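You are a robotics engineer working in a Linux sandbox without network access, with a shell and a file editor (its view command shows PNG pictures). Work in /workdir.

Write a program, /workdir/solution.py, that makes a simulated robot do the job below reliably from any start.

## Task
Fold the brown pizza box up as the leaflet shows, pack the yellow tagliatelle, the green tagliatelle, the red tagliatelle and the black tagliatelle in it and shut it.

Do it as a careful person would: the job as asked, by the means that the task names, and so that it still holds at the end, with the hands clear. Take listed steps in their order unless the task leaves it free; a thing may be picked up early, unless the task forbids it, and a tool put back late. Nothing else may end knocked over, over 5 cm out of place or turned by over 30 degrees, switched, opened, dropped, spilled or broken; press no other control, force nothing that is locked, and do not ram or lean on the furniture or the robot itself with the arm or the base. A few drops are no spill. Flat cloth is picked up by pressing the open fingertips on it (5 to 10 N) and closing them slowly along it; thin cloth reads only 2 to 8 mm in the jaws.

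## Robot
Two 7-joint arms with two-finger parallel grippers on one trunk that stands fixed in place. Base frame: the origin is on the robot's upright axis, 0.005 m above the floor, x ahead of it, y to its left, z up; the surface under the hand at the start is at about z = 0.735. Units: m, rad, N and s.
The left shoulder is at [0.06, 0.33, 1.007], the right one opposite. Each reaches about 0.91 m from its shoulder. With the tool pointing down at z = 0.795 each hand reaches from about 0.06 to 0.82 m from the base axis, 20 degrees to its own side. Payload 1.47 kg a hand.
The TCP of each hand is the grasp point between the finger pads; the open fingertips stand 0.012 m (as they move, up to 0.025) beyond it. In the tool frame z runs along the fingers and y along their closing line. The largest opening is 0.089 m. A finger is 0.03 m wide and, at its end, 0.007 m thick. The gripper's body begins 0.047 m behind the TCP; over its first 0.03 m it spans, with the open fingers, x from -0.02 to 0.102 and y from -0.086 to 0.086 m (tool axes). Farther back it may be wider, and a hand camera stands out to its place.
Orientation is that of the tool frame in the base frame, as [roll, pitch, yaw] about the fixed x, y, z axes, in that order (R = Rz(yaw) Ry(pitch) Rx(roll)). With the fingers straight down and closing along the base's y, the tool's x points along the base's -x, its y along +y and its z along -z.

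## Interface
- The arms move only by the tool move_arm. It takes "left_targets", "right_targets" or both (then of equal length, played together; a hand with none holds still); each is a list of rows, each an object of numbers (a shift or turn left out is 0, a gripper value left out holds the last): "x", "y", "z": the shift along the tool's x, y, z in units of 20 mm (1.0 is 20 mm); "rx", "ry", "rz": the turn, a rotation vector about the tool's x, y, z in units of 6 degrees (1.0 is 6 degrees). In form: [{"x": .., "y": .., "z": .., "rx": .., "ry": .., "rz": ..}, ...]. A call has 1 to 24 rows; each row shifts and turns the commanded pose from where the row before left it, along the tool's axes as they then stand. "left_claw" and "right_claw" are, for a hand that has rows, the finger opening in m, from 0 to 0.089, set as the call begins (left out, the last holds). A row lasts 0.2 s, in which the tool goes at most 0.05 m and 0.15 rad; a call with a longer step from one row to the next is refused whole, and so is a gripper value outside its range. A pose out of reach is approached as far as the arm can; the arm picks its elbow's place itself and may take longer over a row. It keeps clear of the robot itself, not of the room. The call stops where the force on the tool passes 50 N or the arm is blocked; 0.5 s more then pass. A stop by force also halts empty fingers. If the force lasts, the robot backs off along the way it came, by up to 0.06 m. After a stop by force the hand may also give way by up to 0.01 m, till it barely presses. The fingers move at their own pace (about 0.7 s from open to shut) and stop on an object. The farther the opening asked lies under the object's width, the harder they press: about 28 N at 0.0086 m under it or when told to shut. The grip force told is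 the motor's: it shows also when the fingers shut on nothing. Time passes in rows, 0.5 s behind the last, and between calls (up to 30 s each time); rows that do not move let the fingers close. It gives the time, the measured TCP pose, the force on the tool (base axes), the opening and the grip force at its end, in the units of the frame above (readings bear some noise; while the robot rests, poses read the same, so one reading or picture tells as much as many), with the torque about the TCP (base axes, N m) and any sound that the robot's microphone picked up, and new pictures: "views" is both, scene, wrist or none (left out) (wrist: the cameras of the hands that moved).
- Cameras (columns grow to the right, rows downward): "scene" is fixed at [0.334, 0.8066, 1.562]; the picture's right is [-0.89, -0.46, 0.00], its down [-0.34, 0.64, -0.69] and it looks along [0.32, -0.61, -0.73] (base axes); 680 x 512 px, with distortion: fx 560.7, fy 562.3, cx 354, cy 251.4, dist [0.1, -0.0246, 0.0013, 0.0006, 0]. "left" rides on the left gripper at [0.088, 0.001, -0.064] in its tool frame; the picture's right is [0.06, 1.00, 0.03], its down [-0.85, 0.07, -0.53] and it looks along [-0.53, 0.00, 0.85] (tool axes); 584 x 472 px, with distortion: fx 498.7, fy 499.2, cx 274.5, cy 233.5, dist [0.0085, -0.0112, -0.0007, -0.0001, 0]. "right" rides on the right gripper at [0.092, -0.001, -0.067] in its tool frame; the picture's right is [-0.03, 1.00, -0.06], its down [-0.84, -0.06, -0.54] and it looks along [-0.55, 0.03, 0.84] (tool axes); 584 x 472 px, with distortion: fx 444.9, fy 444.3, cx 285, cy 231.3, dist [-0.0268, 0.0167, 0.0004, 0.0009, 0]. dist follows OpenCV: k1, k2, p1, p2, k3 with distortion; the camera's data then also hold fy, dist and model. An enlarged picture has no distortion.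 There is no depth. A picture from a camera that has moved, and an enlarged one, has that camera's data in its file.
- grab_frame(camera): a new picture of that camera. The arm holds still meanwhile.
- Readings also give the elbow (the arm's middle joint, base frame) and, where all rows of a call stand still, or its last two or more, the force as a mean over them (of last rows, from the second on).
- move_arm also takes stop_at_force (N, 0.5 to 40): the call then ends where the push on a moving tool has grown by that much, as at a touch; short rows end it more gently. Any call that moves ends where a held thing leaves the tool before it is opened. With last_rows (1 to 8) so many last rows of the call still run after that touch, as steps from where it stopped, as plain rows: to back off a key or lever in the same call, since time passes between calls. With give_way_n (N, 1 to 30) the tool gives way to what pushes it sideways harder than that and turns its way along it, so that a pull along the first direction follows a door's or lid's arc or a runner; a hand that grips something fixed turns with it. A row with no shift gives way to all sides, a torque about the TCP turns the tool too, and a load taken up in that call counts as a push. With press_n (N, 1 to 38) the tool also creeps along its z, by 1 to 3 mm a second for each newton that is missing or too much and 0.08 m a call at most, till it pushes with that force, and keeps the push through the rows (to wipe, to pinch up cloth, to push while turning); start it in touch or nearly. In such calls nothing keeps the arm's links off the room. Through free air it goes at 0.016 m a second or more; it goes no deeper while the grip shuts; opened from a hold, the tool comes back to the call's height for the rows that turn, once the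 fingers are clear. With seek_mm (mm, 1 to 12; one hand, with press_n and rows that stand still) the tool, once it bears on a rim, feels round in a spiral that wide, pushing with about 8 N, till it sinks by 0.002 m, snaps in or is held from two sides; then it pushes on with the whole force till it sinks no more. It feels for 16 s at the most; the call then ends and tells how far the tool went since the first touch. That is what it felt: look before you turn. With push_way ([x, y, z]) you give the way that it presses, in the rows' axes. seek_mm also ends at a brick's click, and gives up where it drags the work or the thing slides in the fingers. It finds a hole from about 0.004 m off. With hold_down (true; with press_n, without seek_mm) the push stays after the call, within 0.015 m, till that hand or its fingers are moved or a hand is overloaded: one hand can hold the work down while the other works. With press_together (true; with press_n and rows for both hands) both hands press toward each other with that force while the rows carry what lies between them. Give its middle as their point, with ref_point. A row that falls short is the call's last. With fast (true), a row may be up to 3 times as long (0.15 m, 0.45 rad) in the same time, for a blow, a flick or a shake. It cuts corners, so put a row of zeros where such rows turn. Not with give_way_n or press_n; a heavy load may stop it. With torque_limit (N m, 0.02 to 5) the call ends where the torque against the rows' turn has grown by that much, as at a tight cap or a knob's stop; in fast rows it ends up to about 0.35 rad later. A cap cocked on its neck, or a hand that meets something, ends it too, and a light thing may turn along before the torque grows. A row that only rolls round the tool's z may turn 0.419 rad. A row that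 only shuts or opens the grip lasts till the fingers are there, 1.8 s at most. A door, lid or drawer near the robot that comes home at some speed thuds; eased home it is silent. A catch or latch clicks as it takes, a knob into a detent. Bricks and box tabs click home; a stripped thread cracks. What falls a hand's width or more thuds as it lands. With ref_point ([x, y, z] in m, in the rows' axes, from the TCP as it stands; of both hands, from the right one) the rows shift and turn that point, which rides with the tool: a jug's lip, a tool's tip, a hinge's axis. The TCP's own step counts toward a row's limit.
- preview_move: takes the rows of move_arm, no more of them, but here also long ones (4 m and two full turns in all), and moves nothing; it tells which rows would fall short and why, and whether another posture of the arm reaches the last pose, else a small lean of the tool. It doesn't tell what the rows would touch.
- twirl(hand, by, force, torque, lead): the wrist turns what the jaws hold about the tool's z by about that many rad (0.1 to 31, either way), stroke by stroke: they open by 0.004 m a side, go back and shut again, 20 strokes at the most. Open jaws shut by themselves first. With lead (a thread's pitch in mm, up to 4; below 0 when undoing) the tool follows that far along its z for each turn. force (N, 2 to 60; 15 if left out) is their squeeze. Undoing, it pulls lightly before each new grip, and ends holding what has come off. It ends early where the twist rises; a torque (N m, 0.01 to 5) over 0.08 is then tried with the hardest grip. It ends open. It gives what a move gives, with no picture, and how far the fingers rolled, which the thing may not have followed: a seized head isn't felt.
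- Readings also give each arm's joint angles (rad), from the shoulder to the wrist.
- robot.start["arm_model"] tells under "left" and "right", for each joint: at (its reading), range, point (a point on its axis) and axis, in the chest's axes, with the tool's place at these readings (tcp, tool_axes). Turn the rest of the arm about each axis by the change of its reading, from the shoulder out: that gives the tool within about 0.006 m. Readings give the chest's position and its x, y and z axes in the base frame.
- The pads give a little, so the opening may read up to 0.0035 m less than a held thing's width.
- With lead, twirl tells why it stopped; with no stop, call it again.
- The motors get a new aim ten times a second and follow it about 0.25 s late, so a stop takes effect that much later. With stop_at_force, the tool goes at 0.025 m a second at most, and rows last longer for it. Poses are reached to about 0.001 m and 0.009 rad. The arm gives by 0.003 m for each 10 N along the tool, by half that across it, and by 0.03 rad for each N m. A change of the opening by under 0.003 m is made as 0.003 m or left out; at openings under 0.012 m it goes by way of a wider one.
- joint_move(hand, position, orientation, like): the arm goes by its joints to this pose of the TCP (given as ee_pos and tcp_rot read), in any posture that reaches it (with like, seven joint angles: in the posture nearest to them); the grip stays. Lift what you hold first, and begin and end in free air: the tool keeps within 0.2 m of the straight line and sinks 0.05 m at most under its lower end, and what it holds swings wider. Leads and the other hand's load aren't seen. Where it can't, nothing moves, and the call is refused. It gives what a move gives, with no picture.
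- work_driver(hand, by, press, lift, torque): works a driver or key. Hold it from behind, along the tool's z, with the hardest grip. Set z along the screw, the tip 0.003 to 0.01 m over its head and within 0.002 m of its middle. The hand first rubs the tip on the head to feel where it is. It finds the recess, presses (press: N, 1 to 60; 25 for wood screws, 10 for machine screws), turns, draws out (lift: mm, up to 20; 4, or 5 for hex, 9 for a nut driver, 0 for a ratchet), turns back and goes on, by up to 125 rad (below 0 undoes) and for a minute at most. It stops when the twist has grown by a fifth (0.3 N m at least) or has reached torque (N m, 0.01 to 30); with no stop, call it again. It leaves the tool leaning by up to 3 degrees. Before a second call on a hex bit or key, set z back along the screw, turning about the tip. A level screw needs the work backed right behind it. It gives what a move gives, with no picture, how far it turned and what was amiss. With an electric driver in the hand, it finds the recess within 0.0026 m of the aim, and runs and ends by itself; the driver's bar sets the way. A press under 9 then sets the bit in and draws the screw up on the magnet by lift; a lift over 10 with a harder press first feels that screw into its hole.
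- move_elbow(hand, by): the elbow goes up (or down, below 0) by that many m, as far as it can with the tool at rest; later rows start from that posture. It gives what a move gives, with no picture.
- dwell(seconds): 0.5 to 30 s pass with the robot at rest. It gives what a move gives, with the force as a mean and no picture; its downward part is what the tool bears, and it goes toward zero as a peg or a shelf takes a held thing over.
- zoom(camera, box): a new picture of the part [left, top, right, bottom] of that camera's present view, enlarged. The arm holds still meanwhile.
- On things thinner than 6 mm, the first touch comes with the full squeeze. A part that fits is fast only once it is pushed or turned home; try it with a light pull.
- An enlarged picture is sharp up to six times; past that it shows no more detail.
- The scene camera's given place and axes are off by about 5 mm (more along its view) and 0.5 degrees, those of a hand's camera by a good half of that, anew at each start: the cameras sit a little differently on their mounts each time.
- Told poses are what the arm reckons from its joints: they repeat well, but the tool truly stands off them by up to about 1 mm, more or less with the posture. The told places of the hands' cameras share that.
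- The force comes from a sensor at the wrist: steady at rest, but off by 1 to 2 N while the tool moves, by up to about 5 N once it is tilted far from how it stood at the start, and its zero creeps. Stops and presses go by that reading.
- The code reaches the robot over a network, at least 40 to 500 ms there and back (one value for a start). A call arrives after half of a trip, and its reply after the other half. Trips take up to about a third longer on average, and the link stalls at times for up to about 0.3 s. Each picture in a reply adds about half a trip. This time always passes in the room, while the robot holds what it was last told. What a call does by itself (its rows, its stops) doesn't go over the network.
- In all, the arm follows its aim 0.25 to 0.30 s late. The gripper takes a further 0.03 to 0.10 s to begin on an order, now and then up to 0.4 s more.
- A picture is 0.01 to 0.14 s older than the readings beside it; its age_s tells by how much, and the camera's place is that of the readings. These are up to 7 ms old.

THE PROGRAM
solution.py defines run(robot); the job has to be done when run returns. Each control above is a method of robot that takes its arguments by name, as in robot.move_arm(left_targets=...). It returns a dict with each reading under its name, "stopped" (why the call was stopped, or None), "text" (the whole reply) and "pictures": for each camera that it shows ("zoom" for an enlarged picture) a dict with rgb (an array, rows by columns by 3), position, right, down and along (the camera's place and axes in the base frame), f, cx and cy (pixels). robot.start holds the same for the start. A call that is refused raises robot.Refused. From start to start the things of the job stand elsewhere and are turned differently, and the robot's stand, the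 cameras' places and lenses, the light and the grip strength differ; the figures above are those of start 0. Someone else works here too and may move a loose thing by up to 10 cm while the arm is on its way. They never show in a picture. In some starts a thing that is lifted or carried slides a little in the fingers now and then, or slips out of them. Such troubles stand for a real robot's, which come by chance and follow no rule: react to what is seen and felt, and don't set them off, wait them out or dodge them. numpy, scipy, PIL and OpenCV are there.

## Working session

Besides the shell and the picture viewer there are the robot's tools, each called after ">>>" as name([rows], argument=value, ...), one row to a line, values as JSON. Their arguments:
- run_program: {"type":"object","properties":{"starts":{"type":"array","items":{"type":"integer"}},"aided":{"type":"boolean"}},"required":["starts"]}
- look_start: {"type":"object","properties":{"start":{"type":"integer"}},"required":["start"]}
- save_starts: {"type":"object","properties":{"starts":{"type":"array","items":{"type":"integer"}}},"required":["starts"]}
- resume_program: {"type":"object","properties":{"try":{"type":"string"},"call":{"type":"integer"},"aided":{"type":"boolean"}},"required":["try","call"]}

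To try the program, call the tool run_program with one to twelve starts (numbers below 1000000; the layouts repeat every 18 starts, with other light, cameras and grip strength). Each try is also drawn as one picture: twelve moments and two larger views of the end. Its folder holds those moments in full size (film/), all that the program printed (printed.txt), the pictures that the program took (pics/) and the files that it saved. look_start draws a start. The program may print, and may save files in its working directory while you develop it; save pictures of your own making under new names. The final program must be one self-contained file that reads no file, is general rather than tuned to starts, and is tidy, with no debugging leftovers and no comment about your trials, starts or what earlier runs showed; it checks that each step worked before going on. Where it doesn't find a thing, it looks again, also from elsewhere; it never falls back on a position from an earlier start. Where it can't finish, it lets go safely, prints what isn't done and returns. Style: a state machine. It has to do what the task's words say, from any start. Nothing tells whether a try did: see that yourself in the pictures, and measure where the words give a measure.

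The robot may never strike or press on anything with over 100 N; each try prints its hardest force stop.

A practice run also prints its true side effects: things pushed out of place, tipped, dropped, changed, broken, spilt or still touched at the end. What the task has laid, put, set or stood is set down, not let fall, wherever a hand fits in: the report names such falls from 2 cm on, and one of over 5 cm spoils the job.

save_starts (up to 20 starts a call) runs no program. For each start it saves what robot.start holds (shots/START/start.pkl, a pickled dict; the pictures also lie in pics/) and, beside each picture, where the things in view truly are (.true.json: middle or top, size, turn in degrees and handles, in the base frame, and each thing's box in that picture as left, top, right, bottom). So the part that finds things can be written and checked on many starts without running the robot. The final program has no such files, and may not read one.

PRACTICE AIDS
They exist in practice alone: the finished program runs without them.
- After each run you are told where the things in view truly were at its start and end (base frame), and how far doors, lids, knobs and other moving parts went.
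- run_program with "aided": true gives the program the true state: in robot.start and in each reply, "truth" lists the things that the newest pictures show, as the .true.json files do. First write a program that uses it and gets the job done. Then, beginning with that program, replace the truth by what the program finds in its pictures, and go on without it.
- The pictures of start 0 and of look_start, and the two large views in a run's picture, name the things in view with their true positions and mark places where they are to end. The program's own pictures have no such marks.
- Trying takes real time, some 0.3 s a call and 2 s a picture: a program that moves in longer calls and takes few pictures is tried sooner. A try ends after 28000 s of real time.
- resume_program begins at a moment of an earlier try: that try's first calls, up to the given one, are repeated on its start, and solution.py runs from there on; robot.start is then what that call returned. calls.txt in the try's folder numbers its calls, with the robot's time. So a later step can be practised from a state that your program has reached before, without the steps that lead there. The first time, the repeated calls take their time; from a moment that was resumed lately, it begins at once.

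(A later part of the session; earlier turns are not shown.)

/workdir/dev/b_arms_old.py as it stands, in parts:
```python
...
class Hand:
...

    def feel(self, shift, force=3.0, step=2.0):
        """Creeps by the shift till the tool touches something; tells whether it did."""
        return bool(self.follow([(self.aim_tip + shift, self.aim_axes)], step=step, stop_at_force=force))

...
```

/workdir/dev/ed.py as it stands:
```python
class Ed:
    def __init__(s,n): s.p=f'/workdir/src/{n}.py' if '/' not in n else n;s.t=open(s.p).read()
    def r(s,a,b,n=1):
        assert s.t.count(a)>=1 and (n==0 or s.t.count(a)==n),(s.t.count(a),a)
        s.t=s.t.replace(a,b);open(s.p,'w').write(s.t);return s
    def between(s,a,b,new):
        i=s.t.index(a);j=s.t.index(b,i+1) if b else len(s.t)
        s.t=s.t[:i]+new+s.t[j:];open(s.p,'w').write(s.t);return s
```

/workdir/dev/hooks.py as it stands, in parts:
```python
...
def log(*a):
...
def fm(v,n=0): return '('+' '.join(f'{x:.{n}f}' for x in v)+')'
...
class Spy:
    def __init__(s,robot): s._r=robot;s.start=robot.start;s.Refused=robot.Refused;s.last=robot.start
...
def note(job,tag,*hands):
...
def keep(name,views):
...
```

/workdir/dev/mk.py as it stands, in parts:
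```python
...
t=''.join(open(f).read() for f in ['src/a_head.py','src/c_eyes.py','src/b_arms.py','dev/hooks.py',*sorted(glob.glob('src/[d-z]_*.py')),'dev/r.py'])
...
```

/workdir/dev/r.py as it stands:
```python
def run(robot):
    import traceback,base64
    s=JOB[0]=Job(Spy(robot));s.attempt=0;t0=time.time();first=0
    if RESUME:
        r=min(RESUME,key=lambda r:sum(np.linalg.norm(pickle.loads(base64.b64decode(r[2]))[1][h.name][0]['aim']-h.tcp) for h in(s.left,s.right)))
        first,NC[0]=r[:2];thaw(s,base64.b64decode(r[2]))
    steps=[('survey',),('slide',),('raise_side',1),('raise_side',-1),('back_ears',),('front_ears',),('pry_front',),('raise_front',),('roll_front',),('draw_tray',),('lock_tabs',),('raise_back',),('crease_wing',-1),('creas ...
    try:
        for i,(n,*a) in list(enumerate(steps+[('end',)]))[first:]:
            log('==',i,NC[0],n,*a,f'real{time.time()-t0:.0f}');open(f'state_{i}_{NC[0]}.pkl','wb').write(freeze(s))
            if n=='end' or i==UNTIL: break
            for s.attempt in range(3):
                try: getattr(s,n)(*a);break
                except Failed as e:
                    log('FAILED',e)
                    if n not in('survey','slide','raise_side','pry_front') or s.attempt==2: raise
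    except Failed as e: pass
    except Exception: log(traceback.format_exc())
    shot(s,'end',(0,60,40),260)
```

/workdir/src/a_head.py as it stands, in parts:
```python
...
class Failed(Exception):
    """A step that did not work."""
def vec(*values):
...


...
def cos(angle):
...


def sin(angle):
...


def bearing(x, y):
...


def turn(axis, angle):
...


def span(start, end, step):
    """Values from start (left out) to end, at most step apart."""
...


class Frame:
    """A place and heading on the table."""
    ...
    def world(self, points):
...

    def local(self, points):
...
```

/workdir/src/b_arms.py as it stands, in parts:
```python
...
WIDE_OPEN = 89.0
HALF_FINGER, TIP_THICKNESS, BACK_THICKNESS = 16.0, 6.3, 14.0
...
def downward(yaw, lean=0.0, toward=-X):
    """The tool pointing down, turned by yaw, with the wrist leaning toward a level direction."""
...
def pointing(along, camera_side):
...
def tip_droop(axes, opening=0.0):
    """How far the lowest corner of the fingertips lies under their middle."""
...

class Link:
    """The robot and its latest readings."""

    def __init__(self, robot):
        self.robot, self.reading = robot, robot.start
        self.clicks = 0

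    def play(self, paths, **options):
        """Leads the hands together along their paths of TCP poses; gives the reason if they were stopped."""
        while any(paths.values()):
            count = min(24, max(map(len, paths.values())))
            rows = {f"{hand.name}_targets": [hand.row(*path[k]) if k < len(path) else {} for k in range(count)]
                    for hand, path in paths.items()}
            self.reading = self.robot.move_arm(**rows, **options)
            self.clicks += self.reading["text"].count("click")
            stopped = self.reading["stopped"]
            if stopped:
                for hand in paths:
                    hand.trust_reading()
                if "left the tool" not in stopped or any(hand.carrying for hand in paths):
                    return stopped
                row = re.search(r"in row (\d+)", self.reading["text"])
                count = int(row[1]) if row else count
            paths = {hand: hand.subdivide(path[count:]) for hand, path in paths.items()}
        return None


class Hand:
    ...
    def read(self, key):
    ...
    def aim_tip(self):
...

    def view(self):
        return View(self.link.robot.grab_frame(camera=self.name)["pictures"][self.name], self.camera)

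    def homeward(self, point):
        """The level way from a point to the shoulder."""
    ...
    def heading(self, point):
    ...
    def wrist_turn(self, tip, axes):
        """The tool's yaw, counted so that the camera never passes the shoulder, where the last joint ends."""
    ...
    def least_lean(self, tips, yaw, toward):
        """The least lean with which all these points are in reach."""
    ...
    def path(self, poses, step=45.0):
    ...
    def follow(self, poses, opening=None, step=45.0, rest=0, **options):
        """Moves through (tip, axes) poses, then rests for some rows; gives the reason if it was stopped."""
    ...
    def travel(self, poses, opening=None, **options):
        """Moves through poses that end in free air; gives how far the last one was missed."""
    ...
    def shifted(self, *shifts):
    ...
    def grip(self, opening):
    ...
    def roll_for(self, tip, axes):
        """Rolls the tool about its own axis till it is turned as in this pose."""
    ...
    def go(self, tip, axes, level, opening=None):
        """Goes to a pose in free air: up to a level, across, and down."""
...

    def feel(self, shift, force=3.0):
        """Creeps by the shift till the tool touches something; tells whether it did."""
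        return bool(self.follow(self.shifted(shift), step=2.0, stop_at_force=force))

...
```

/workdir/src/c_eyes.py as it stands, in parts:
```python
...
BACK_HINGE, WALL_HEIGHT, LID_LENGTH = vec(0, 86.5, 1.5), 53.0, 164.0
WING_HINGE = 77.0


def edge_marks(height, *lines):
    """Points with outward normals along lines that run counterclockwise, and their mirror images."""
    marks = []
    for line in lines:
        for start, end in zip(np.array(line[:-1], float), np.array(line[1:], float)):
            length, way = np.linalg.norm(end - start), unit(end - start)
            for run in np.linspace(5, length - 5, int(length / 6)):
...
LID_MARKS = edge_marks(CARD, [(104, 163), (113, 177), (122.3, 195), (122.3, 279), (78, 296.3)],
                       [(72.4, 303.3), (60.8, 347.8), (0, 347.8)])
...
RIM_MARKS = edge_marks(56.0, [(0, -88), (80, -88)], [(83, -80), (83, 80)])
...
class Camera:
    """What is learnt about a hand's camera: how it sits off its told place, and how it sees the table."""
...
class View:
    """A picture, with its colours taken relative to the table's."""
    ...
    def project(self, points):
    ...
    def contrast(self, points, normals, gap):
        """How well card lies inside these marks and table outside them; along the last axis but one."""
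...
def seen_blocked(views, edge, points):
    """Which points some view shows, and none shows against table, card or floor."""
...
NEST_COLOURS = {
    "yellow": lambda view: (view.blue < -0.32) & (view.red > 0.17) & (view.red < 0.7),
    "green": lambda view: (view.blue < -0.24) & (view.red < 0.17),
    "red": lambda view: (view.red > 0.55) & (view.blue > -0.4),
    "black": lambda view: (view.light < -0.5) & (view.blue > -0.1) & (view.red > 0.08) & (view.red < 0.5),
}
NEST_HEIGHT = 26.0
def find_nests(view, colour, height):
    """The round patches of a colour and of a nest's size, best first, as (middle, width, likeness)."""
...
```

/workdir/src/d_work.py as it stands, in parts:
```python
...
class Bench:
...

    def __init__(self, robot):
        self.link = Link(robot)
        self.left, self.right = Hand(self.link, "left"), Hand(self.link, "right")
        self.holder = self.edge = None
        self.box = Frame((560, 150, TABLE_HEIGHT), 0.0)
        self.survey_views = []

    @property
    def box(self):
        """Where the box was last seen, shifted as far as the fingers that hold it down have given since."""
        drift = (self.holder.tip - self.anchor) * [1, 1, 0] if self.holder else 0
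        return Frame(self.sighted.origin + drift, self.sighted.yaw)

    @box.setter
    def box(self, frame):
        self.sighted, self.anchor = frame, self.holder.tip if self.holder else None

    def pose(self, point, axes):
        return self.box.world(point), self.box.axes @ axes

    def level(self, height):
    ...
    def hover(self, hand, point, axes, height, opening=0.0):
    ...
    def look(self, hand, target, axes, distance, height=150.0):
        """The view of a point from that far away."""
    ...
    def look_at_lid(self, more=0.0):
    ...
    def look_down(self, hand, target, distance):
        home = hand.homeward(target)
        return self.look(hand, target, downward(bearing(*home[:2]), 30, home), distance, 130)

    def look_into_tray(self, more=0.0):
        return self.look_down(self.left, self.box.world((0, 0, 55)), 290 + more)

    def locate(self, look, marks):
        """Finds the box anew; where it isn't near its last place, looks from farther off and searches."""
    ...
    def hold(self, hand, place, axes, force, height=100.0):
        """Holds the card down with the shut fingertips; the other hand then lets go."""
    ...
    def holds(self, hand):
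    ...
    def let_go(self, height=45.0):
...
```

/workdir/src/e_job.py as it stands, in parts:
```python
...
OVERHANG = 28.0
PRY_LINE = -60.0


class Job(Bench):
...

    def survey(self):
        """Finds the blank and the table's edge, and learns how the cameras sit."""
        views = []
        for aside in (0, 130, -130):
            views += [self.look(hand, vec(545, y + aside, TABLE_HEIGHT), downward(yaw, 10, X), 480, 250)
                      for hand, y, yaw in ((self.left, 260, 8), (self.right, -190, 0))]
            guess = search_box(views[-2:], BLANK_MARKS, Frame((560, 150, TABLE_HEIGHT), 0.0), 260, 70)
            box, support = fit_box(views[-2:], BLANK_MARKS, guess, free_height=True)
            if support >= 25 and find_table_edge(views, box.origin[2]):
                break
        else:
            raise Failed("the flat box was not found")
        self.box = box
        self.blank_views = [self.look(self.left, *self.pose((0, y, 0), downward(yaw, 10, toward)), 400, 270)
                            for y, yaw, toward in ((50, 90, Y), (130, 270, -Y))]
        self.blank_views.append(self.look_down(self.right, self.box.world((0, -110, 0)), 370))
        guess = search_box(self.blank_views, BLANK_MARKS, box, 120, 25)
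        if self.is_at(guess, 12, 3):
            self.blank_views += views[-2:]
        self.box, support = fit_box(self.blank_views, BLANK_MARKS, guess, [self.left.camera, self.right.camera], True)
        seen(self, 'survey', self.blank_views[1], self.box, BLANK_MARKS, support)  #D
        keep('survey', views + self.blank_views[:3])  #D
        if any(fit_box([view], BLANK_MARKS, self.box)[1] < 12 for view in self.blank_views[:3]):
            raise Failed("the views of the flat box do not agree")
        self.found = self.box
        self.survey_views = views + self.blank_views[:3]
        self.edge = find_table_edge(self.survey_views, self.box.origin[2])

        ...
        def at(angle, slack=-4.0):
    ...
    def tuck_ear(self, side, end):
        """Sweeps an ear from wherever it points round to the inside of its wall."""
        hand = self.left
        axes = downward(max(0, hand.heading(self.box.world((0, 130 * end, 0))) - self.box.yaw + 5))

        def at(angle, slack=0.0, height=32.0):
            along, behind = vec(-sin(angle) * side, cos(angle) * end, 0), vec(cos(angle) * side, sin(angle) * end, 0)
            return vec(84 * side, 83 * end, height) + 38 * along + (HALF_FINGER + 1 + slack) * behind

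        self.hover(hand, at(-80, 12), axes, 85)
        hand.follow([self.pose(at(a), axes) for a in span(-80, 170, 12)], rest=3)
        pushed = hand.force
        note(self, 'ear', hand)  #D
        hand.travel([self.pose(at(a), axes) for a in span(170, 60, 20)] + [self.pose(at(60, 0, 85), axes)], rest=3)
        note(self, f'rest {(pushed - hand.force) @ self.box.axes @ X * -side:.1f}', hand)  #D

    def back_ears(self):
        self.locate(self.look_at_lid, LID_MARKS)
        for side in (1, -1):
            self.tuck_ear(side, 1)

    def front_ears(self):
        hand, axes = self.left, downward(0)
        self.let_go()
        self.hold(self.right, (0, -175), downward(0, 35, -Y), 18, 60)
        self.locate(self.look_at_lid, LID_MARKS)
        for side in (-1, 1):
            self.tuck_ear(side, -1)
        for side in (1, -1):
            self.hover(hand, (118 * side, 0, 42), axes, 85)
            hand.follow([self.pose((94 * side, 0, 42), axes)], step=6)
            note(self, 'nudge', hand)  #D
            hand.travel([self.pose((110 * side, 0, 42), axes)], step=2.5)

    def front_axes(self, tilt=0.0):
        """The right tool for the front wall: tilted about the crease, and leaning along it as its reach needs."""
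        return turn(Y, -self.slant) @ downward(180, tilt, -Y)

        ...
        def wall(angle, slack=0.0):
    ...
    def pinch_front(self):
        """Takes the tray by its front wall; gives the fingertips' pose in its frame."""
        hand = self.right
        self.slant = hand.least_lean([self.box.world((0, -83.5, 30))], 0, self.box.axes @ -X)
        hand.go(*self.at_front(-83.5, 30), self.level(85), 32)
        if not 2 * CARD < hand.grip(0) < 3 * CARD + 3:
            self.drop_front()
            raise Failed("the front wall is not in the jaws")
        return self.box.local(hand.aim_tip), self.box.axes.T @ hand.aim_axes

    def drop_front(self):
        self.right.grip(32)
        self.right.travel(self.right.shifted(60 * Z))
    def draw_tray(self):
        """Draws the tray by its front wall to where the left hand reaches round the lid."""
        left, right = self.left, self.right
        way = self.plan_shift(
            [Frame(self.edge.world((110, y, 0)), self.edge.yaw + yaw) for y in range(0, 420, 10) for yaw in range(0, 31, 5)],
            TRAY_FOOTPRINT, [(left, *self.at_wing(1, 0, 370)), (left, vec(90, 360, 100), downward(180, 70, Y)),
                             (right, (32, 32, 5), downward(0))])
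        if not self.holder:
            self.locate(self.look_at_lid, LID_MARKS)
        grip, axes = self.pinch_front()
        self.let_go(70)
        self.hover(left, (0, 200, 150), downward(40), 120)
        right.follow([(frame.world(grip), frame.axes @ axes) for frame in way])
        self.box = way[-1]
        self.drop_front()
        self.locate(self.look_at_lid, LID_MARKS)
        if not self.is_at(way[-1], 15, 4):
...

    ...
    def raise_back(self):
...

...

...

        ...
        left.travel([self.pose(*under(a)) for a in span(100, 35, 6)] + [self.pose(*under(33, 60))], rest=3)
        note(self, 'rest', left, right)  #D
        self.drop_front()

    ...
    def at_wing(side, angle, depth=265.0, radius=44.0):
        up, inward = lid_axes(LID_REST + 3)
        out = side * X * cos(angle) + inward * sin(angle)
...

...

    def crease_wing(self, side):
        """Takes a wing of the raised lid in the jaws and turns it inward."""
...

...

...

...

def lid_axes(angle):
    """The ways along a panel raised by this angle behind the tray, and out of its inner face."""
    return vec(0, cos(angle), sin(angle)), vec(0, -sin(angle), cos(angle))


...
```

View /workdir/tmp/lay.png

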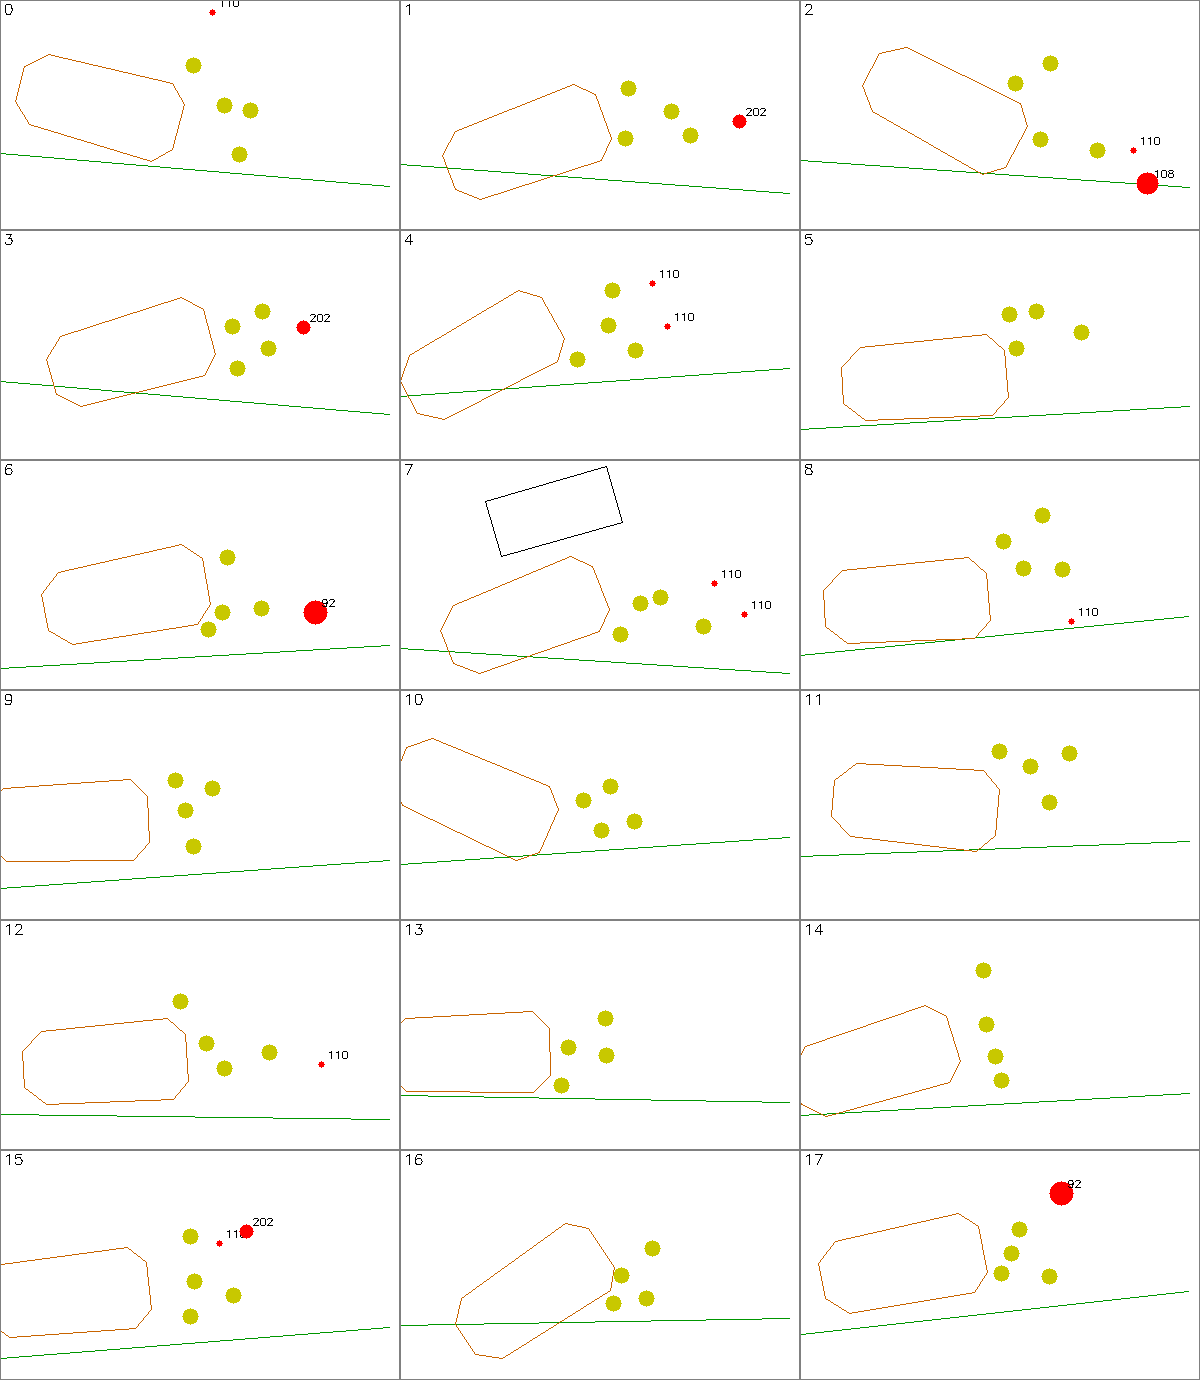

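```bash
cd /workdir; cat > /tmp/e.py <<'EOF'
exec(open('/workdir/dev/ed.py').read())
c=Ed('c_eyes')
c.r('''WING_HINGE = 77.0

''','''WING_HINGE = 77.0
TABLE_HEIGHT = 735.0


def lid_axes(angle):
    """The ways along a panel raised by this angle behind the tray, and out of its inner face."""
    return vec(0, cos(angle), sin(angle)), vec(0, -sin(angle), cos(angle))

''')
c.t=c.t.rstrip('\n')+'''


def find_in_tray(view, colour, box):
    """Where a nest lies in the tray, in the box's frame, or None; walls and neighbours may hide part of it."""
    grid = np.moveaxis(np.mgrid[-72:73:2, -72:73:2, 22:23], 0, -1)[:, :, 0]
    share = ndimage.gaussian_filter(view.at(NEST_COLOURS[colour](view), box.world(grid)), 7, mode="constant")
    return grid[share > 0.8 * share.max()].mean(0) if share.max() > 0.4 else None

'''
c.r('def find_in_tray','def find_in_tray')
b=Ed('b_arms')
b.r('''class Link:''','''def hull(opening, margin):
    """Points on the fingers, their links, the gripper's body and its camera, from the fingertips in tool axes."""
    pad = opening / 2
    slices = ((3, -16, 16, pad + 2), (12, -16, 16, pad + 14), (48, -16, 16, pad + 24), (72, -20, 20, pad + 42),
              (75, 20, 105, 25), (105, 20, 105, 25), (110, -58, 38, 50), (150, -58, 38, 50))  # behind, x range, half y
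    return np.array([(x, side * (half + margin), -behind) for behind, low, high, half in slices
                     for x in np.linspace(low - margin, high + margin, 5) for side in (1, -1, 0)[:2 if behind < 75 else 3]])


class Link:''')
w=Ed('d_work')
w.r("return self.look_down(self.left, self.box.world((0, 0, 55)), 290 + more)","return self.look(self.left, *self.pose((-30, -10, 50), downward(270)), 480 + more / 3, 240)")
w.r("distance, 130)","distance, 240)")
w.r("        self.survey_views = []\n","        self.survey_views = []\n        self.pinched = False\n")
w.r("                self.box = box\n                return\n","                self.box = box\n                return view\n")
j=Ed('e_job')
j.between('\n\ndef lid_axes',None,'')
j.between("        hand.follow([self.pose(at(a), axes) for a in span(-80","    def back_ears",'''        hand.follow([self.pose(at(a), axes) for a in span(-80, 170, 12)])
        above = [at(60, 0, 74), (46 * side, 85 * end, 70)]
        hand.travel([self.pose(point, axes) for point in [at(a) for a in span(170, 60, 20)] + above])
        there = hand.feel(-25 * Z)
        note(self, 'ear', hand)  #D
        hand.travel(hand.shifted(30 * Z))
        if not there:
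            raise Failed("an ear did not stay folded in")

''')
j.between("        for side in (1, -1):\n            self.hover(hand, (118","    def front_axes","\n")
j.r('''        hand, axes = self.left, downward(0)
        self.let_go()
        self.hold(self.right, (0, -175)''','''        self.let_go()
        self.hold(self.right, (0, -175)''')
j.r('''        return self.box.local(hand.aim_tip), self.box.axes.T @ hand.aim_axes

    def drop_front(self):
''','''        self.pinched = True
        return self.box.local(hand.aim_tip), self.box.axes.T @ hand.aim_axes

    def drop_front(self):
        self.pinched = False
''')
j.between("        note(self, 'rest', left, right)  #D","    def crease_wing",'''        view = self.look_at_lid(80)

        def likeness(angle):
            points, normals = (LID_MARKS[:, 0] - BACK_HINGE) @ turn(X, -angle), LID_MARKS[:, 1] @ turn(X, -angle)
            return view.contrast(self.box.world(points + BACK_HINGE), normals @ self.box.axes.T, 6)

        self.lid = max(range(60), key=likeness)
        note(self, f'lid {self.lid} {likeness(self.lid):.2f}')  #D
        if self.lid < 20 or likeness(self.lid) < 0.2:
            self.drop_front()
            raise Failed("the back wall did not stay up")

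    def at_wing(self, side, angle, depth=265.0, radius=44.0):
        up, inward = lid_axes(self.lid + 2)
        out = side * X * cos(angle) + inward * sin(angle)
        return BACK_HINGE + (depth - BACK_HINGE[1]) * up + WING_HINGE * side * X + radius * out, pointing(-up, out)

    def hold_tray(self):
        if not self.pinched:
            self.locate(self.look_into_tray, RIM_MARKS)
            self.pinch_front()

''')
j.r("LID_REST","self.lid",0).r("        self.let_go(70)\n        note(self, 'out', hand)  #D","        self.drop_front()\n        note(self, 'out', hand)  #D")
j.r('''    def survey(self):''','''    def __init__(self, robot):
        super().__init__(robot)
        self.attempt = 0
        self.slant, self.lid = 0.0, 35.0
        self.blank_views, self.found = [], None
        self.last_seen, self.packed = {}, {}

    def survey(self):''')
j.r("PRY_LINE = -60.0\n",'PRY_LINE = -60.0\nSLOTS = {"yellow": (31, 31), "green": (31, -31), "red": (-31, 31), "black": (-31, -31)}\n')
open('/workdir/src/f_pack.py','w').write('''
    def find_nest(self, colour):
        """Looks down on where a nest was last seen, and failing that all over the table."""
        if colour not in self.last_seen:
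            sightings = [nest for view in self.survey_views for nest in find_nests(view, colour, self.level(0))]
            self.last_seen[colour] = max(sightings, key=lambda nest: nest[2], default=[self.box.world((0, -200, 0))])[0]
        last = self.last_seen[colour]
        for place in [last] + [self.edge.world((x, y, 0)) for x, y in ((130, -80), (300, -40), (150, -320), (130, 120))]:
            view = self.look_down(self.right, place, 370)
            nests = [nest for nest in find_nests(view, colour, self.level(0)) if self.edge.local(nest[0])[0] > 0]
            keep('nest', [view])  #D
            if nests:
                middle, width, _ = min(nests, key=lambda nest: np.linalg.norm(nest[0] - last))
                self.last_seen[colour] = middle
                return middle, width, view
        raise Failed(f"the {colour} tagliatelle was not found")

    def meets_box(self, points):
        x, y, z = np.moveaxis(self.box.local(points), -1, 0)
        walls = (abs(np.maximum(abs(x), abs(y) - 2) - 82) < 6) & (z < 60)
        return walls | ((abs(x) < 85) & (abs(y - 195) < 105) & (z < y - 20))

    def plan_grasp(self, middle, opening, view):
        """The pose round a nest that leans least and keeps clearest of its neighbours, the box and taller things."""
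        hand = self.right
        options = []
        for swing in range(-120, 121, 10):
            yaw = bearing(*hand.homeward(middle)[:2]) + swing
            toward = vec(cos(yaw), sin(yaw), 0)
            lean = hand.least_lean([middle, middle + 70 * Z], yaw, toward)
            axes = downward(yaw, lean, toward)
            tip = vec(*middle[:2], self.level(max(6, 3 + tip_droop(axes))))
            cost = lean + abs(swing) / 40 + (1000 if lean > 46 else 0)
            for margin, weight in ((1, 12), (6, 3), (14, 1)):
                points = tip + hull(opening, margin) @ axes.T
                blocked = np.where(points[:, 2] < self.level(35), seen_blocked([view], self.edge, points),
                                   seen_blocked([view, *self.survey_views], self.edge, points))
                cost += weight * (blocked | self.meets_box(points)).sum()
            options.append((cost, tip, axes))
        log('grasp', fm(middle), ' '.join(f'{o[0]:.0f}' for o in options))  #D
        return min(options, key=lambda option: option[0])[1:]

    def pick_nest(self, colour):
        hand = self.right
        middle, width, view = self.find_nest(colour)
        tip, axes = self.plan_grasp(middle, width + 20, view)
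        hand.go(tip + 75 * Z, axes, self.level(230), width + 20)
        near = hand.view()
        keep('near', [near])  #D
        log('near', [(fm(n[0] - middle, 1), round(n[1] - width), round(n[2], 2)) for n in find_nests(near, colour, self.level(0))], nest_err(self, middle), round(width))  #D
        if not any(np.linalg.norm(nest[0] - middle) < 9 for nest in find_nests(near, colour, self.level(0))):
            raise Failed(f"the {colour} tagliatelle is no longer where it was seen")
        hand.travel([(tip + 32 * Z, axes)])
        if hand.feel(-32 * Z, 4.0) and hand.tip[2] > tip[2] + 6:
            raise Failed(f"the fingers did not get round the {colour} tagliatelle")
        for opening in np.arange(width - 3, 30, -4):
            if hand.grip(opening) > opening + 0.8:
                hand.carrying = True
                note(self, f'grip {opening:.1f} {float(hand.read("grasp_force")):.0f}N', hand)  #D
                return
        raise Failed(f"the {colour} tagliatelle is not in the jaws")

    def place_nest(self, colour):
        """Carries the nest in the jaws just over the wall and sets it down in its corner."""
        hand = self.right
        self.locate(self.look_into_tray, RIM_MARKS)
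        others = [place[:2] for name, place in self.packed.items() if name != colour]
        slot = max((SLOTS[colour] + vec(x, y) for x in range(-6, 7, 2) for y in range(-6, 7, 2)),
                   key=lambda slot: min([64] + [np.linalg.norm(slot - other) for other in others])
                   - 0.3 * np.linalg.norm(slot - SLOTS[colour]))
        tip = self.box.world((*slot, 74))
        now, home = hand.wrist_turn(hand.aim_tip, hand.aim_axes), hand.homeward(tip)
        yaw = min((self.box.yaw + yaw for yaw in range(45, 360, 90)),
                  key=lambda yaw: abs(hand.wrist_turn(tip, downward(yaw)) - now) + 40 * cos(yaw - hand.heading(tip)))
        axes = downward(yaw, hand.least_lean([tip, tip - 70 * Z], yaw, home), home)
        droop = 28 * np.linalg.norm(axes[2] - hand.aim_axes[2])
        lifted = vec(*hand.aim_tip[:2], tip[2] + droop)
        hand.follow([(lifted, hand.aim_axes), (tip + droop * Z, axes)], step=25)
        if hand.holds_something:
            hand.feel(-(72 + droop) * Z, 3.0, 3.0)
        note(self, 'down', hand)  #D
        self.last_seen[colour] = vec(*hand.tip[:2], self.level(NEST_HEIGHT / 2))
        if not hand.holds_something:
            hand.carrying = False
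            raise Failed(f"the {colour} tagliatelle slipped from the jaws")
        seated = hand.tip[2] < self.level(22 + droop)
        hand.carrying = False
        hand.grip(hand.width + 9)
        hand.travel(hand.shifted(70 * Z), step=20)
        self.hover(hand, (-20, -210, 150), self.box.axes.T @ axes, 130, WIDE_OPEN)
        view = self.locate(self.look_into_tray, RIM_MARKS)
        place = find_in_tray(view, colour, self.box)
        log('placed', slot, place, nest_err(self, self.box.world((*slot, 0))))  #D
        if place is None or not seated:
            raise Failed(f"the {colour} tagliatelle does not lie in the tray")
        self.packed[colour] = place

    def shut_lid(self):
        """The left hand swings the lid over and bears on it; the right one tucks the flap in behind the front wall."""
        left, right = self.left, self.right
        self.locate(self.look_into_tray, RIM_MARKS)
        hinge = BACK_HINGE + WALL_HEIGHT * Z
        tucking = downward(0, 45, -Y)

        def under(angle):
            up, inward = lid_axes(angle)
            return self.pose(BACK_HINGE + 203 * up - 11 * inward, downward(180, np.interp(angle, [20, 90], [50, 45]), Y))

        def over(angle, radius=36.0, push=0.0):
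            axes = downward(180, np.interp(angle, [90, 100, 160], [45, 50, 20]), Y)
            up, inward = lid_axes(angle)
            return self.pose(hinge + radius * up + (push - 1.5 - TIP_THICKNESS * abs(axes[:, 1] @ inward)) * inward, axes)

        def flap(angle, fold, push=0.0):
            along, inward = lid_axes(angle + fold)
            return self.pose(hinge + (LID_LENGTH + 1.5) * lid_axes(angle)[0] + 23 * along + (push - 1.5) * inward
                             - TIP_THICKNESS * tucking[:, 1], tucking)

        self.hover(right, (0, -110, 40), downward(0, 40, -Y), 100)
        right.travel([self.pose((0, -95, 40), downward(0, 40, -Y))])
        left.roll_for(*under(18))
        left.travel([self.pose((0, 370, 200), downward(180, 20, Y)), self.pose((0, 370, 100), downward(180, 50, Y)),
                     under(18)], 0.0)
        left.follow([under(a) for a in span(18, 88, 6)])
        note(self, 'upright', left, right)  #D
        left.follow([over(100, 150), over(105, 90), over(110, 40)], step=12)
        note(self, 'down', left, right)  #D
        left.follow([over(a, push=2) for a in span(110, 145, 5)])
        note(self, '145', left, right)  #D
        right.travel([self.pose((0, -170, 60), tucking), self.pose((0, -170, 140), tucking)])
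        left.follow([over(a, push=4) for a in span(145, 158, 4)], rest=1)
        note(self, '158', left)  #D
        left.follow(left.shifted((over(158)[0] - left.tip) * Z), rest=1)
        note(self, '158', left)  #D
        right.travel([flap(158, 54, -25)])
        right.follow([flap(158, fold) for fold in span(50, 80, 7)], step=8)
        note(self, 'flap', left, right)  #D
        for stage in (0, 1, 2):
            ways = [[np.interp(k, [0, 1, 2, 3], values) for values in ([158, 158, 164, 168], [80, 108, 106, 103], [0, 3, 3, 3])]
                    for k in span(stage, stage + 1, 0.2)]
            self.link.play({left: left.path([over(angle, push=2 + 2 * push) for angle, _, push in ways]),
                            right: right.path([flap(*way) for way in ways])})
            note(self, 'flap', left, right)  #D
        pressing = downward(0, 20, -Y)
        right.travel([self.pose((0, -105, 70), tucking), self.pose((0, -100, 125), pressing), self.pose((0, -55, 120), pressing)])
        note(self, 'off', left, right)  #D
        right.follow([self.pose((0, -58, 62), pressing)], step=5)
        note(self, 'down', left, right)  #D
        left.loaded = True
        left.travel(left.shifted(70 * Z))
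        right.follow([self.pose((0, -58, 56), pressing)], step=2)
        note(self, 'flush', right)  #D
        right.loaded = True
        right.travel(right.shifted(60 * Z), step=10)
        note(self, 'end')  #D

    def check_shut(self):
        """Feels how high the lid stands, and sees that it stays down with the hands clear."""
        hand, axes = self.right, downward(0, 20, -Y)
        self.hover(hand, (0, -220, 160), axes, 130)
        view = self.look_into_tray()
        keep('shut', [view])  #D
        if any(find_in_tray(view, colour, self.box) is not None for colour in SLOTS):
            raise Failed("the lid sprang open")
        self.hover(hand, (0, -55, 85), axes, 130)
        flush = hand.feel(-35 * Z, 2.0) and hand.tip[2] < self.level(66)
        note(self, 'felt', hand)  #D
        self.hover(hand, (0, -220, 160), axes, 130)
        note(self, 'end')  #D
        if not flush:
            raise Failed("the lid does not lie flush")
''')
b.r('''    def feel(self, shift, force=3.0):''','''    def feel(self, shift, force=3.0, step=2.0):''').r("step=2.0, stop_at_force","step=step, stop_at_force")
b.r('''    def view(self):''','''    @property
    def holds_something(self):
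        return self.width > self.opening + 0.8

    def view(self):''')
Ed('f_pack').r("            if hand.grip(opening) > opening + 0.8:","            hand.grip(opening)\n            if hand.holds_something:")
Ed('/workdir/dev/r.py').r("('crease_flap',)]","('crease_flap',),*[(n,c) for c in SLOTS for n in('pick_nest','place_nest')],('shut_lid',),('check_shut',)]")
open('/workdir/dev/hooks.py','a').write('''def nest_err(job,p):
    T=[np.array(t['centre'])*1000-p for t in job.link.robot.last.get('truth',[]) if 'tagliatelle' in t['name']]
    return 'true'+fm(job.box.axes.T@min(T,key=np.linalg.norm),1) if T else ''
''')
EOF
python3 /tmp/e.py; python3 dev/mk.py 99 042_start7:11
```

```text
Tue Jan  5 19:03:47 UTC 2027
resume 042_start7 call 156
```

>>> resume_program(try="042_start7", call=156, aided=true)

```text
start 7: the program ran to its end; ended at 421 s after 53 calls; force stops 0; side effects: gift box front is still touched; gift box inner is still touched; picture: runs/044_start7/film.png
truly, at the start (base frame, m): brown pizza box middle [0.502, 0.117, 0.736], turned 21.0 degrees; tagliatelle middle [0.445, -0.412, 0.747], turned 85.0 degrees; brown pizza box inside top [0.501, 0.119, 0.737], turned 21.0 degrees; tagliatelle middle [0.543, -0.268, 0.747], turned 114.0 degrees; tagliatelle middle [0.523, -0.202, 0.747], turned -39.0 degrees; tagliatelle middle [0.42, -0.135, 0.747], turned 63.0 degrees; brown pizza box front wall middle [0.542, 0.011, 0.736], turned to -0.0 degrees (shut 90.0, open 0.0); brown pizza box wall top middle [0.553, -0.017, 0.736], turned to -0.0 degrees (shut 90.0, open 0.0); brown pizza box inner wall middle [0.563, -0.044, 0.736], turned to -0.0 degrees (shut 90.0, open 0.0); black salt vial middle [0.587, -0.449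, 0.789], turned 49.0 degrees; brown pizza box right front ear middle [0.643, 0.05, 0.736], turned to -0.0 degrees (shut 90.0, open 0.0); brown pizza box left front ear middle [0.441, -0.027, 0.736], turned to -0.0 degrees (shut 90.0, open 0.0); brown pizza box right side middle [0.603, 0.156, 0.736], turned to -0.0 degrees (shut 90.0, open 0.0); brown pizza box left side middle [0.401, 0.078, 0.736], turned to -0.0 degrees (shut 90.0, open 0.0); red salt vial middle [0.484, -0.547, 0.789], turned 156.0 degrees; pizza box leaflet middle [0.828, 0.086, 0.867], turned -74.0 degrees
truly, at the end (base frame, m): brown pizza box middle [0.451, 0.06, 0.741], turned -6.0 degrees; tagliatelle middle [0.445, -0.412, 0.747], turned 85.0 degrees; brown pizza box inside top [0.451, 0.062, 0.742], turned -6.0 degrees; tagliatelle middle [0.543, -0.268, 0.747], turned 114.0 degrees; tagliatelle middle [0.523, -0.202, 0.747], turned -39.0 degrees; tagliatelle middle [0.42, -0.135, 0.747], turned 63.0 degrees; brown pizza box wall top middle [0.446, -0.023, 0.794], turned to 89.8 degrees (shut 90.0, open 0.0); brown pizza box inner wall middle [0.445, -0.02, 0.768], turned to 90.7 degrees (shut 90.0, open 0.0); brown pizza box front wall middle [0.444, -0.027, 0.767], turned to 89.5 degrees (shut 90.0, open 0.0); brown pizza box right front ear middle [0.497, -0.028, 0.765], turned to 89.6 degrees (shut 90.0, open 0.0); brown pizza box left side middle [0.371, 0.068, 0.772], turned to 89.2 degrees (shut 90.0, open 0.0); brown pizza box right side middle [0.534, 0.052, 0.763], turned to 89.2 degrees (shut 90.0, open 0.0); brown pizza box lid flap middle [0.486, 0.344, 0.87], turned to -4.8 degrees (shut 90.0, open 0.0); brown pizza box left back ear middle [0.408, 0.149, 0.771], turned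 to 88.1 degrees (shut 90.0, open 0.0); brown pizza box right back ear middle [0.513, 0.139, 0.765], turned to 88.1 degrees (shut 90.0, open 0.0); brown pizza box left lid wing middle [0.39, 0.258, 0.838], turned to 66.9 degrees (shut 90.0, open 0.0)
truly, parts that move: brown pizza box front wall turns from 90 (shut) to 0 (open) degrees: -0 at the start, -0 to 90.4 on the way, 89.5 at the end; brown pizza box wall top turns from 90 (shut) to 0 (open) degrees: -0 at the start, -0 to 89.9 on the way, 89.8 at the end; brown pizza box inner wall turns from 90 (shut) to 0 (open) degrees: -0 at the start, -0 to 90.8 on the way, 90.7 at the end; brown pizza box right front ear turns from 90 (shut) to 0 (open) degrees: -0 at the start, -0 to 90 on the way, 89.6 at the end; brown pizza box left front ear turns from 90 (shut) to 0 (open) degrees: -0 at the start, -0 to -0 on the way, -0 at the end; brown pizza box right side turns from 90 (shut) to 0 (open) degrees: -0 at the start, -0 to 89.2 on the way, 89.2 at the end; brown pizza box left side turns from 90 (shut) to 0 (open) degrees: -0 at the start, -0 to 89.2 on the way, 89.2 at the end; brown pizza box left back ear turns from 90 (shut) to 0 (open) degrees: 88 at the start, 87.9 to 89 on the way, 88.1 at the end
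```

```bash
cd /workdir; cat runs/044_start7/log.txt
```

```text
== 11 156 raise_back real0
158 locate err(0.4 0.4)0.6 moved (0 -0) 0.0 sup35 c0.88
164 t330 under l(-0.1 333.6 11.2) F(0.6 0.5 0.5) err(0.6 -2.6)0.6 tilt8 F=90 I=91 LBe=88 Ls=89 RFe=90 Rs=89 T=90 
166 t336 back l(0.2 47.9 229.2) F(0.8 0.6 0.1) r(0.4 -84.3 29.2) F(0.4 -0.5 1.0) w9.6 err(0.5 -1.6)-0.4 tilt1 B=90 Lid=13 Fl=3 
171 t346 lid 37 0.91 B=35 RBe=88 
== 12 171 crease_wing -1 real36
176 t358 wing l(-46.1 207.1 136.9) F(-1.1 2.9 2.2) w3.1 r(0.5 -84.9 29.5) F(0.8 -2.5 3.5) w9.6 err(0.6 -2.6)0.6 Lw=132 Lid=2 Fl=-14 
179 t363 out l(-96.2 286.0 229.8) F(0.6 0.4 0.2) w23.9 err(0.5 -1.6)-0.4 Lw=67 Fl=-1 
== 13 179 crease_wing 1 real60
184 t374 wing l(47.4 207.1 137.8) F(2.9 1.9 1.1) w3.1 r(0.3 -84.1 29.9) F(-1.9 -1.0 3.7) w9.6 err(0.5 -1.6)0.6 tilt1 Lid=0 Fl=-21 Rw=133 
187 t379 out l(96.0 285.3 229.9) F(0.5 0.1 0.3) w23.9 err(0.5 -1.6)-0.4 Fl=-7 Rw=68 
== 14 187 set_wing 1 real82
195 t395 crush l(64.1 126.2 183.8) F(5.4 0.7 -0.7) w8.4 r(-1.5 -81.0 32.3) F(-5.3 0.6 7.0) w10.5 err(-4.7 2.0)3.6 tilt3 Lid=4 Fl=-5 Rw=145 
197 t400 out l(93.0 359.6 100.9) F(0.9 0.9 0.2) w36.3 rF(1 -0 4) err(1.5 -1.6)-0.4 tilt1 B=37 Rw=76 
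== 15 197 set_wing -1 real108
   ! 205 stopped in row 3 (left hand): the held thing left the tool; the commanded pose is now the measured one
205 t414 crush l(-64.5 124.3 185.2) F(-4.5 0.7 0.1) r(4.8 -84.0 33.6) F(5.6 0.7 6.0) w9.9 err(8.5 -1.1)-3.4 tilt4 Lw=79 
207 t420 out l(-92.9 359.2 102.8) F(0.5 0.8 0.4) w36.0 err(5.4 -0.3)-2.4 tilt3 B=34 Lw=67 
FAILED a wing was not folded flat
```

```bash
cd /workdir; cat > /tmp/e.py <<'EOF'
exec(open('/workdir/dev/ed.py').read())
Ed('d_work').r("        self.pinched = False\n","")
j=Ed('e_job').r("        self.pinched = True\n","").r("        self.pinched = False\n","")
j.r("if not self.pinched:","if not self.holds(self.right):").r("RIM_MARKS)\n            self.pinch_front()","RIM_MARKS)\n            self.hold(self.right, (0, 20), downward(180, 28, -Y), 28)")
j.r("        view = self.look_at_lid(80)\n","        self.drop_front()\n        view = self.look_at_lid(80)\n").r("< 0.2:\n            self.drop_front()\n","< 0.2:\n")
w=Ed('d_work').r("330 + more, 130)","330 + more, 130 + more)")
EOF
python3 /tmp/e.py; python3 dev/mk.py 99 042_start7:11
```

```text
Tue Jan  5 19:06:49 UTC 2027
resume 042_start7 call 156
```

>>> resume_program(try="042_start7", call=156, aided=true)

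```text
start 7: the program ran to its end; ended at 484 s after 88 calls; force stops 0; side effects: nest yellow is still touched; picture: runs/045_start7/film.png
truly, at the start (base frame, m): brown pizza box middle [0.502, 0.117, 0.736], turned 21.0 degrees; tagliatelle middle [0.445, -0.412, 0.747], turned 85.0 degrees; brown pizza box inside top [0.501, 0.119, 0.737], turned 21.0 degrees; tagliatelle middle [0.543, -0.268, 0.747], turned 114.0 degrees; tagliatelle middle [0.523, -0.202, 0.747], turned -39.0 degrees; tagliatelle middle [0.42, -0.135, 0.747], turned 63.0 degrees; brown pizza box front wall middle [0.542, 0.011, 0.736], turned to -0.0 degrees (shut 90.0, open 0.0); brown pizza box wall top middle [0.553, -0.017, 0.736], turned to -0.0 degrees (shut 90.0, open 0.0); brown pizza box inner wall middle [0.563, -0.044, 0.736], turned to -0.0 degrees (shut 90.0, open 0.0); black salt vial middle [0.587, -0.449, 0.789], turned 49.0 degrees; brown pizza box right front ear middle [0.643, 0.05, 0.736], turned to -0.0 degrees (shut 90.0, open 0.0); brown pizza box left front ear middle [0.441, -0.027, 0.736], turned to -0.0 degrees (shut 90.0, open 0.0); brown pizza box right side middle [0.603, 0.156, 0.736], turned to -0.0 degrees (shut 90.0, open 0.0); brown pizza box left side middle [0.401, 0.078, 0.736], turned to -0.0 degrees (shut 90.0, open 0.0); red salt vial middle [0.484, -0.547, 0.789], turned 156.0 degrees; pizza box leaflet middle [0.828, 0.086, 0.867], turned -74.0 degrees
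truly, at the end (base frame, m): brown pizza box middle [0.447, 0.057, 0.736], turned -5.0 degrees; tagliatelle middle [0.446, -0.413, 0.747], turned 85.0 degrees; brown pizza box inside top [0.448, 0.059, 0.737], turned -5.0 degrees; tagliatelle middle [0.543, -0.268, 0.747], turned 114.0 degrees; tagliatelle middle [0.523, -0.202, 0.747], turned -39.0 degrees; tagliatelle middle [0.42, -0.135, 0.747], turned 63.0 degrees; black salt vial middle [0.587, -0.449, 0.789], turned 49.0 degrees; brown pizza box wall top middle [0.44, -0.026, 0.789], turned to 88.7 degrees (shut 90.0, open 0.0); brown pizza box front wall middle [0.44, -0.029, 0.763], turned to 89.5 degrees (shut 90.0, open 0.0); brown pizza box inner wall middle [0.44, -0.022, 0.763], turned to 90.5 degrees (shut 90.0, open 0.0); brown pizza box right side middle [0.529, 0.05, 0.763], turned to 89.2 degrees (shut 90.0, open 0.0); brown pizza box left side middle [0.366, 0.064, 0.763], turned to 89.2 degrees (shut 90.0, open 0.0)
truly, parts that move: brown pizza box front wall turns from 90 (shut) to 0 (open) degrees: -0 at the start, -0 to 90.3 on the way, 89.5 at the end; brown pizza box wall top turns from 90 (shut) to 0 (open) degrees: -0 at the start, -0 to 89.6 on the way, 88.7 at the end; brown pizza box inner wall turns from 90 (shut) to 0 (open) degrees: -0 at the start, -0 to 91 on the way, 90.5 at the end; brown pizza box right front ear turns from 90 (shut) to 0 (open) degrees: -0 at the start, -0 to 89.8 on the way, 89.6 at the end; brown pizza box left front ear turns from 90 (shut) to 0 (open) degrees: -0 at the start, -0 to 89.6 on the way, 89.6 at the end; brown pizza box right side turns from 90 (shut) to 0 (open) degrees: -0 at the start, -0 to 89.2 on the way, 89.2 at the end; brown pizza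 box left side turns from 90 (shut) to 0 (open) degrees: -0 at the start, -0 to 89.2 on the way, 89.2 at the end; brown pizza box left back ear turns from 90 (shut) to 0 (open) degrees: 88 at the start, 87.9 to 88.7 on the way, 88 at the end
```

```bash
cd /workdir; tail -n +6 runs/045_start7/log.txt
```

```text
== 12 173 crease_wing -1 real37
176 locate err(-0.4 4.2)-0.1 moved (1 -5) -0.2 sup21 c0.51
178 t363 hold r(-0.8 18.9 3.0) F(-1.4 -0.9 30.5) LFe=90 
183 t376 wing l(-47.5 204.1 139.7) F(-4.1 3.2 1.0) w3.1 r(-0.8 18.9 3.0) F(-0.9 -0.5 30.1) Lw=133 Lid=-2 Fl=-23 
186 t382 out l(-95.2 281.1 232.2) F(0.6 0.3 0.2) w23.9 rF(-1 -0 30) 
== 13 186 crease_wing 1 real68
191 t394 wing l(47.0 203.7 140.0) F(1.0 2.4 1.1) w3.7 r(-0.8 18.9 3.0) F(-1.0 -0.7 30.4) Rw=132 
194 t400 out l(96.1 281.4 233.6) F(0.5 0.4 0.2) w23.9 
== 14 194 set_wing 1 real91
202 t414 crush l(66.0 125.6 182.3) F(7.6 0.2 -1.7) w6.5 r(-0.8 18.9 3.0) F(-3.4 2.0 30.7) err(0.1 4.6)1.9 B=77 Fl=-7 Rw=172 
204 t419 out l(93.1 359.6 102.6) F(0.7 0.4 0.3) w36.0 B=37 
== 15 204 set_wing -1 real114
212 t434 crush l(-65.4 124.2 181.6) F(-8.0 1.2 0.0) w6.5 r(-0.8 18.9 3.3) F(5.9 5.4 25.4) err(0.2 4.7)-1.1 B=77 Lw=172 
214 t440 out l(-93.6 359.2 103.2) F(0.7 0.6 0.5) w36.0 rF(5 3 27) B=37 
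== 16 214 crease_flap real138
218 t449 flap l(0.1 279.1 95.8) F(-0.5 4.4 2.5) w3.1 r(-0.8 18.9 2.9) F(4.8 3.0 26.1) Lw=91 Lid=0 Fl=110 
   ! 223 stopped in row 2 (right hand): the held thing left the tool; the commanded pose is now the measured one
223 t457 out l(9.7 377.9 219.1) F(0.0 -0.1 0.1) w23.9 rF(1 0 2) err(5.8 7.2)-1.1 B=35 
== 17 223 pick_nest yellow real159
grasp (449 -411 747) 381 406 414 399 415 399 418 414 377 349 332 300 372 406 344 290 270 223 242 258 280 306 324 310 279
near [('(-2.2 1.2 0.0)', -2, np.float64(0.98))] true(-3.5 -1.6 -0.4) 56
231 t472 grip 49.0 6N r(-0.8 18.9 0.6) F(0.3 -0.0 1.9) w50.8 Fl=54 Rw=92 
== 18 231 place_nest yellow real168
   ! 234 left hand out of reach, approached as far as the arm can: row 14 (row 14: the arm is stretched; short by 0.011 m and 0.0 rad)
   ! 235 left hand out of reach, approached as far as the arm can: row 1 (row 1: the arm is stretched; short by 0.033 m and 0.0 rad)
236 locate err(-34.2 485.5)-1.1 moved (0 0) 0.0 sup0 c0.01
   ! 237 left hand out of reach, approached as far as the arm can: row 1 (row 1: the arm is stretched; short by 0.031 m and 0.0 rad)
   ! 238 left hand out of reach, approached as far as the arm can: row 1 (row 1: the arm is stretched; short by 0.031 m and 0.017 rad)
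239 locate  moved (-50 -4) 22.0 sup0 c0.11
   ! 240 left hand out of reach, approached as far as the arm can: row 1 (row 1: the arm is stretched; short by 0.03 m and 0.017 rad)
   ! 241 left hand out of reach, approached as far as the arm can: row 1 (row 1: the arm is stretched; short by 0.03 m and 0.017 rad)
242 locate  moved (40 25) 22.5 sup0 c0.10
FAILED the box was lost from sight
```

```bash
cd /workdir; cat dev/vis.py; cat > /tmp/p.py <<'EOF'
exec(open('/workdir/dev/vis.py').read())
import pickle
pic,corr,tint,o,yaw,marks=pickle.load(open('runs/045_start7/v176.pkl','rb'))
c=Camera();c.correction=corr;c.table_tint=tint;v=View(pic,c);print(corr.round(3))
im=cv2.resize(pic['rgb'],None,fx=3,fy=3,interpolation=cv2.INTER_CUBIC)
for p in v.project(Frame(o,yaw).world(marks[:,0])): cv2.circle(im,(int(p[0]*3+1),int(p[1]*3+1)),1,(255,0,255),-1)
cv2.imwrite('tmp/a.png',im[300:1150,400:1350,::-1])
EOF
python3 /tmp/p.py
```

```text
import pickle,time
from PIL import Image
exec(''.join(open(f'/workdir/src/{n}.py').read() for n in ('a_head','b_arms','c_eyes')))
def true_box(T):
    b=[t for t in T if t['name']=='brown pizza box'][0]
    return Frame([b['centre'][0]*1000,b['centre'][1]*1000,(b['foot_top_z'][0]+b['foot_top_z'][1]+b['centre'][2])*1000/3-1.5],b['yaw'])
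def draw(v,frame,marks,reach=4,scale=1):
    im=cv2.resize(v.picture['rgb'],None,fx=scale,fy=scale,interpolation=cv2.INTER_CUBIC)
    P=frame.world(marks[:,0]);f,q,n=v.edges(P,marks[:,1]@frame.axes.T,reach)
    for p,k in zip(v.project(P),f): cv2.circle(im,tuple(int(x) for x in ((p+.5)*scale-.5).round()),1,(0,0,255) if k else (255,0,0),-1)
    return im
[-8.320e-01 -1.097e+00  2.727e+00  2.970e-01 -1.260e-01 -8.900e-02
  2.000e-03]
```

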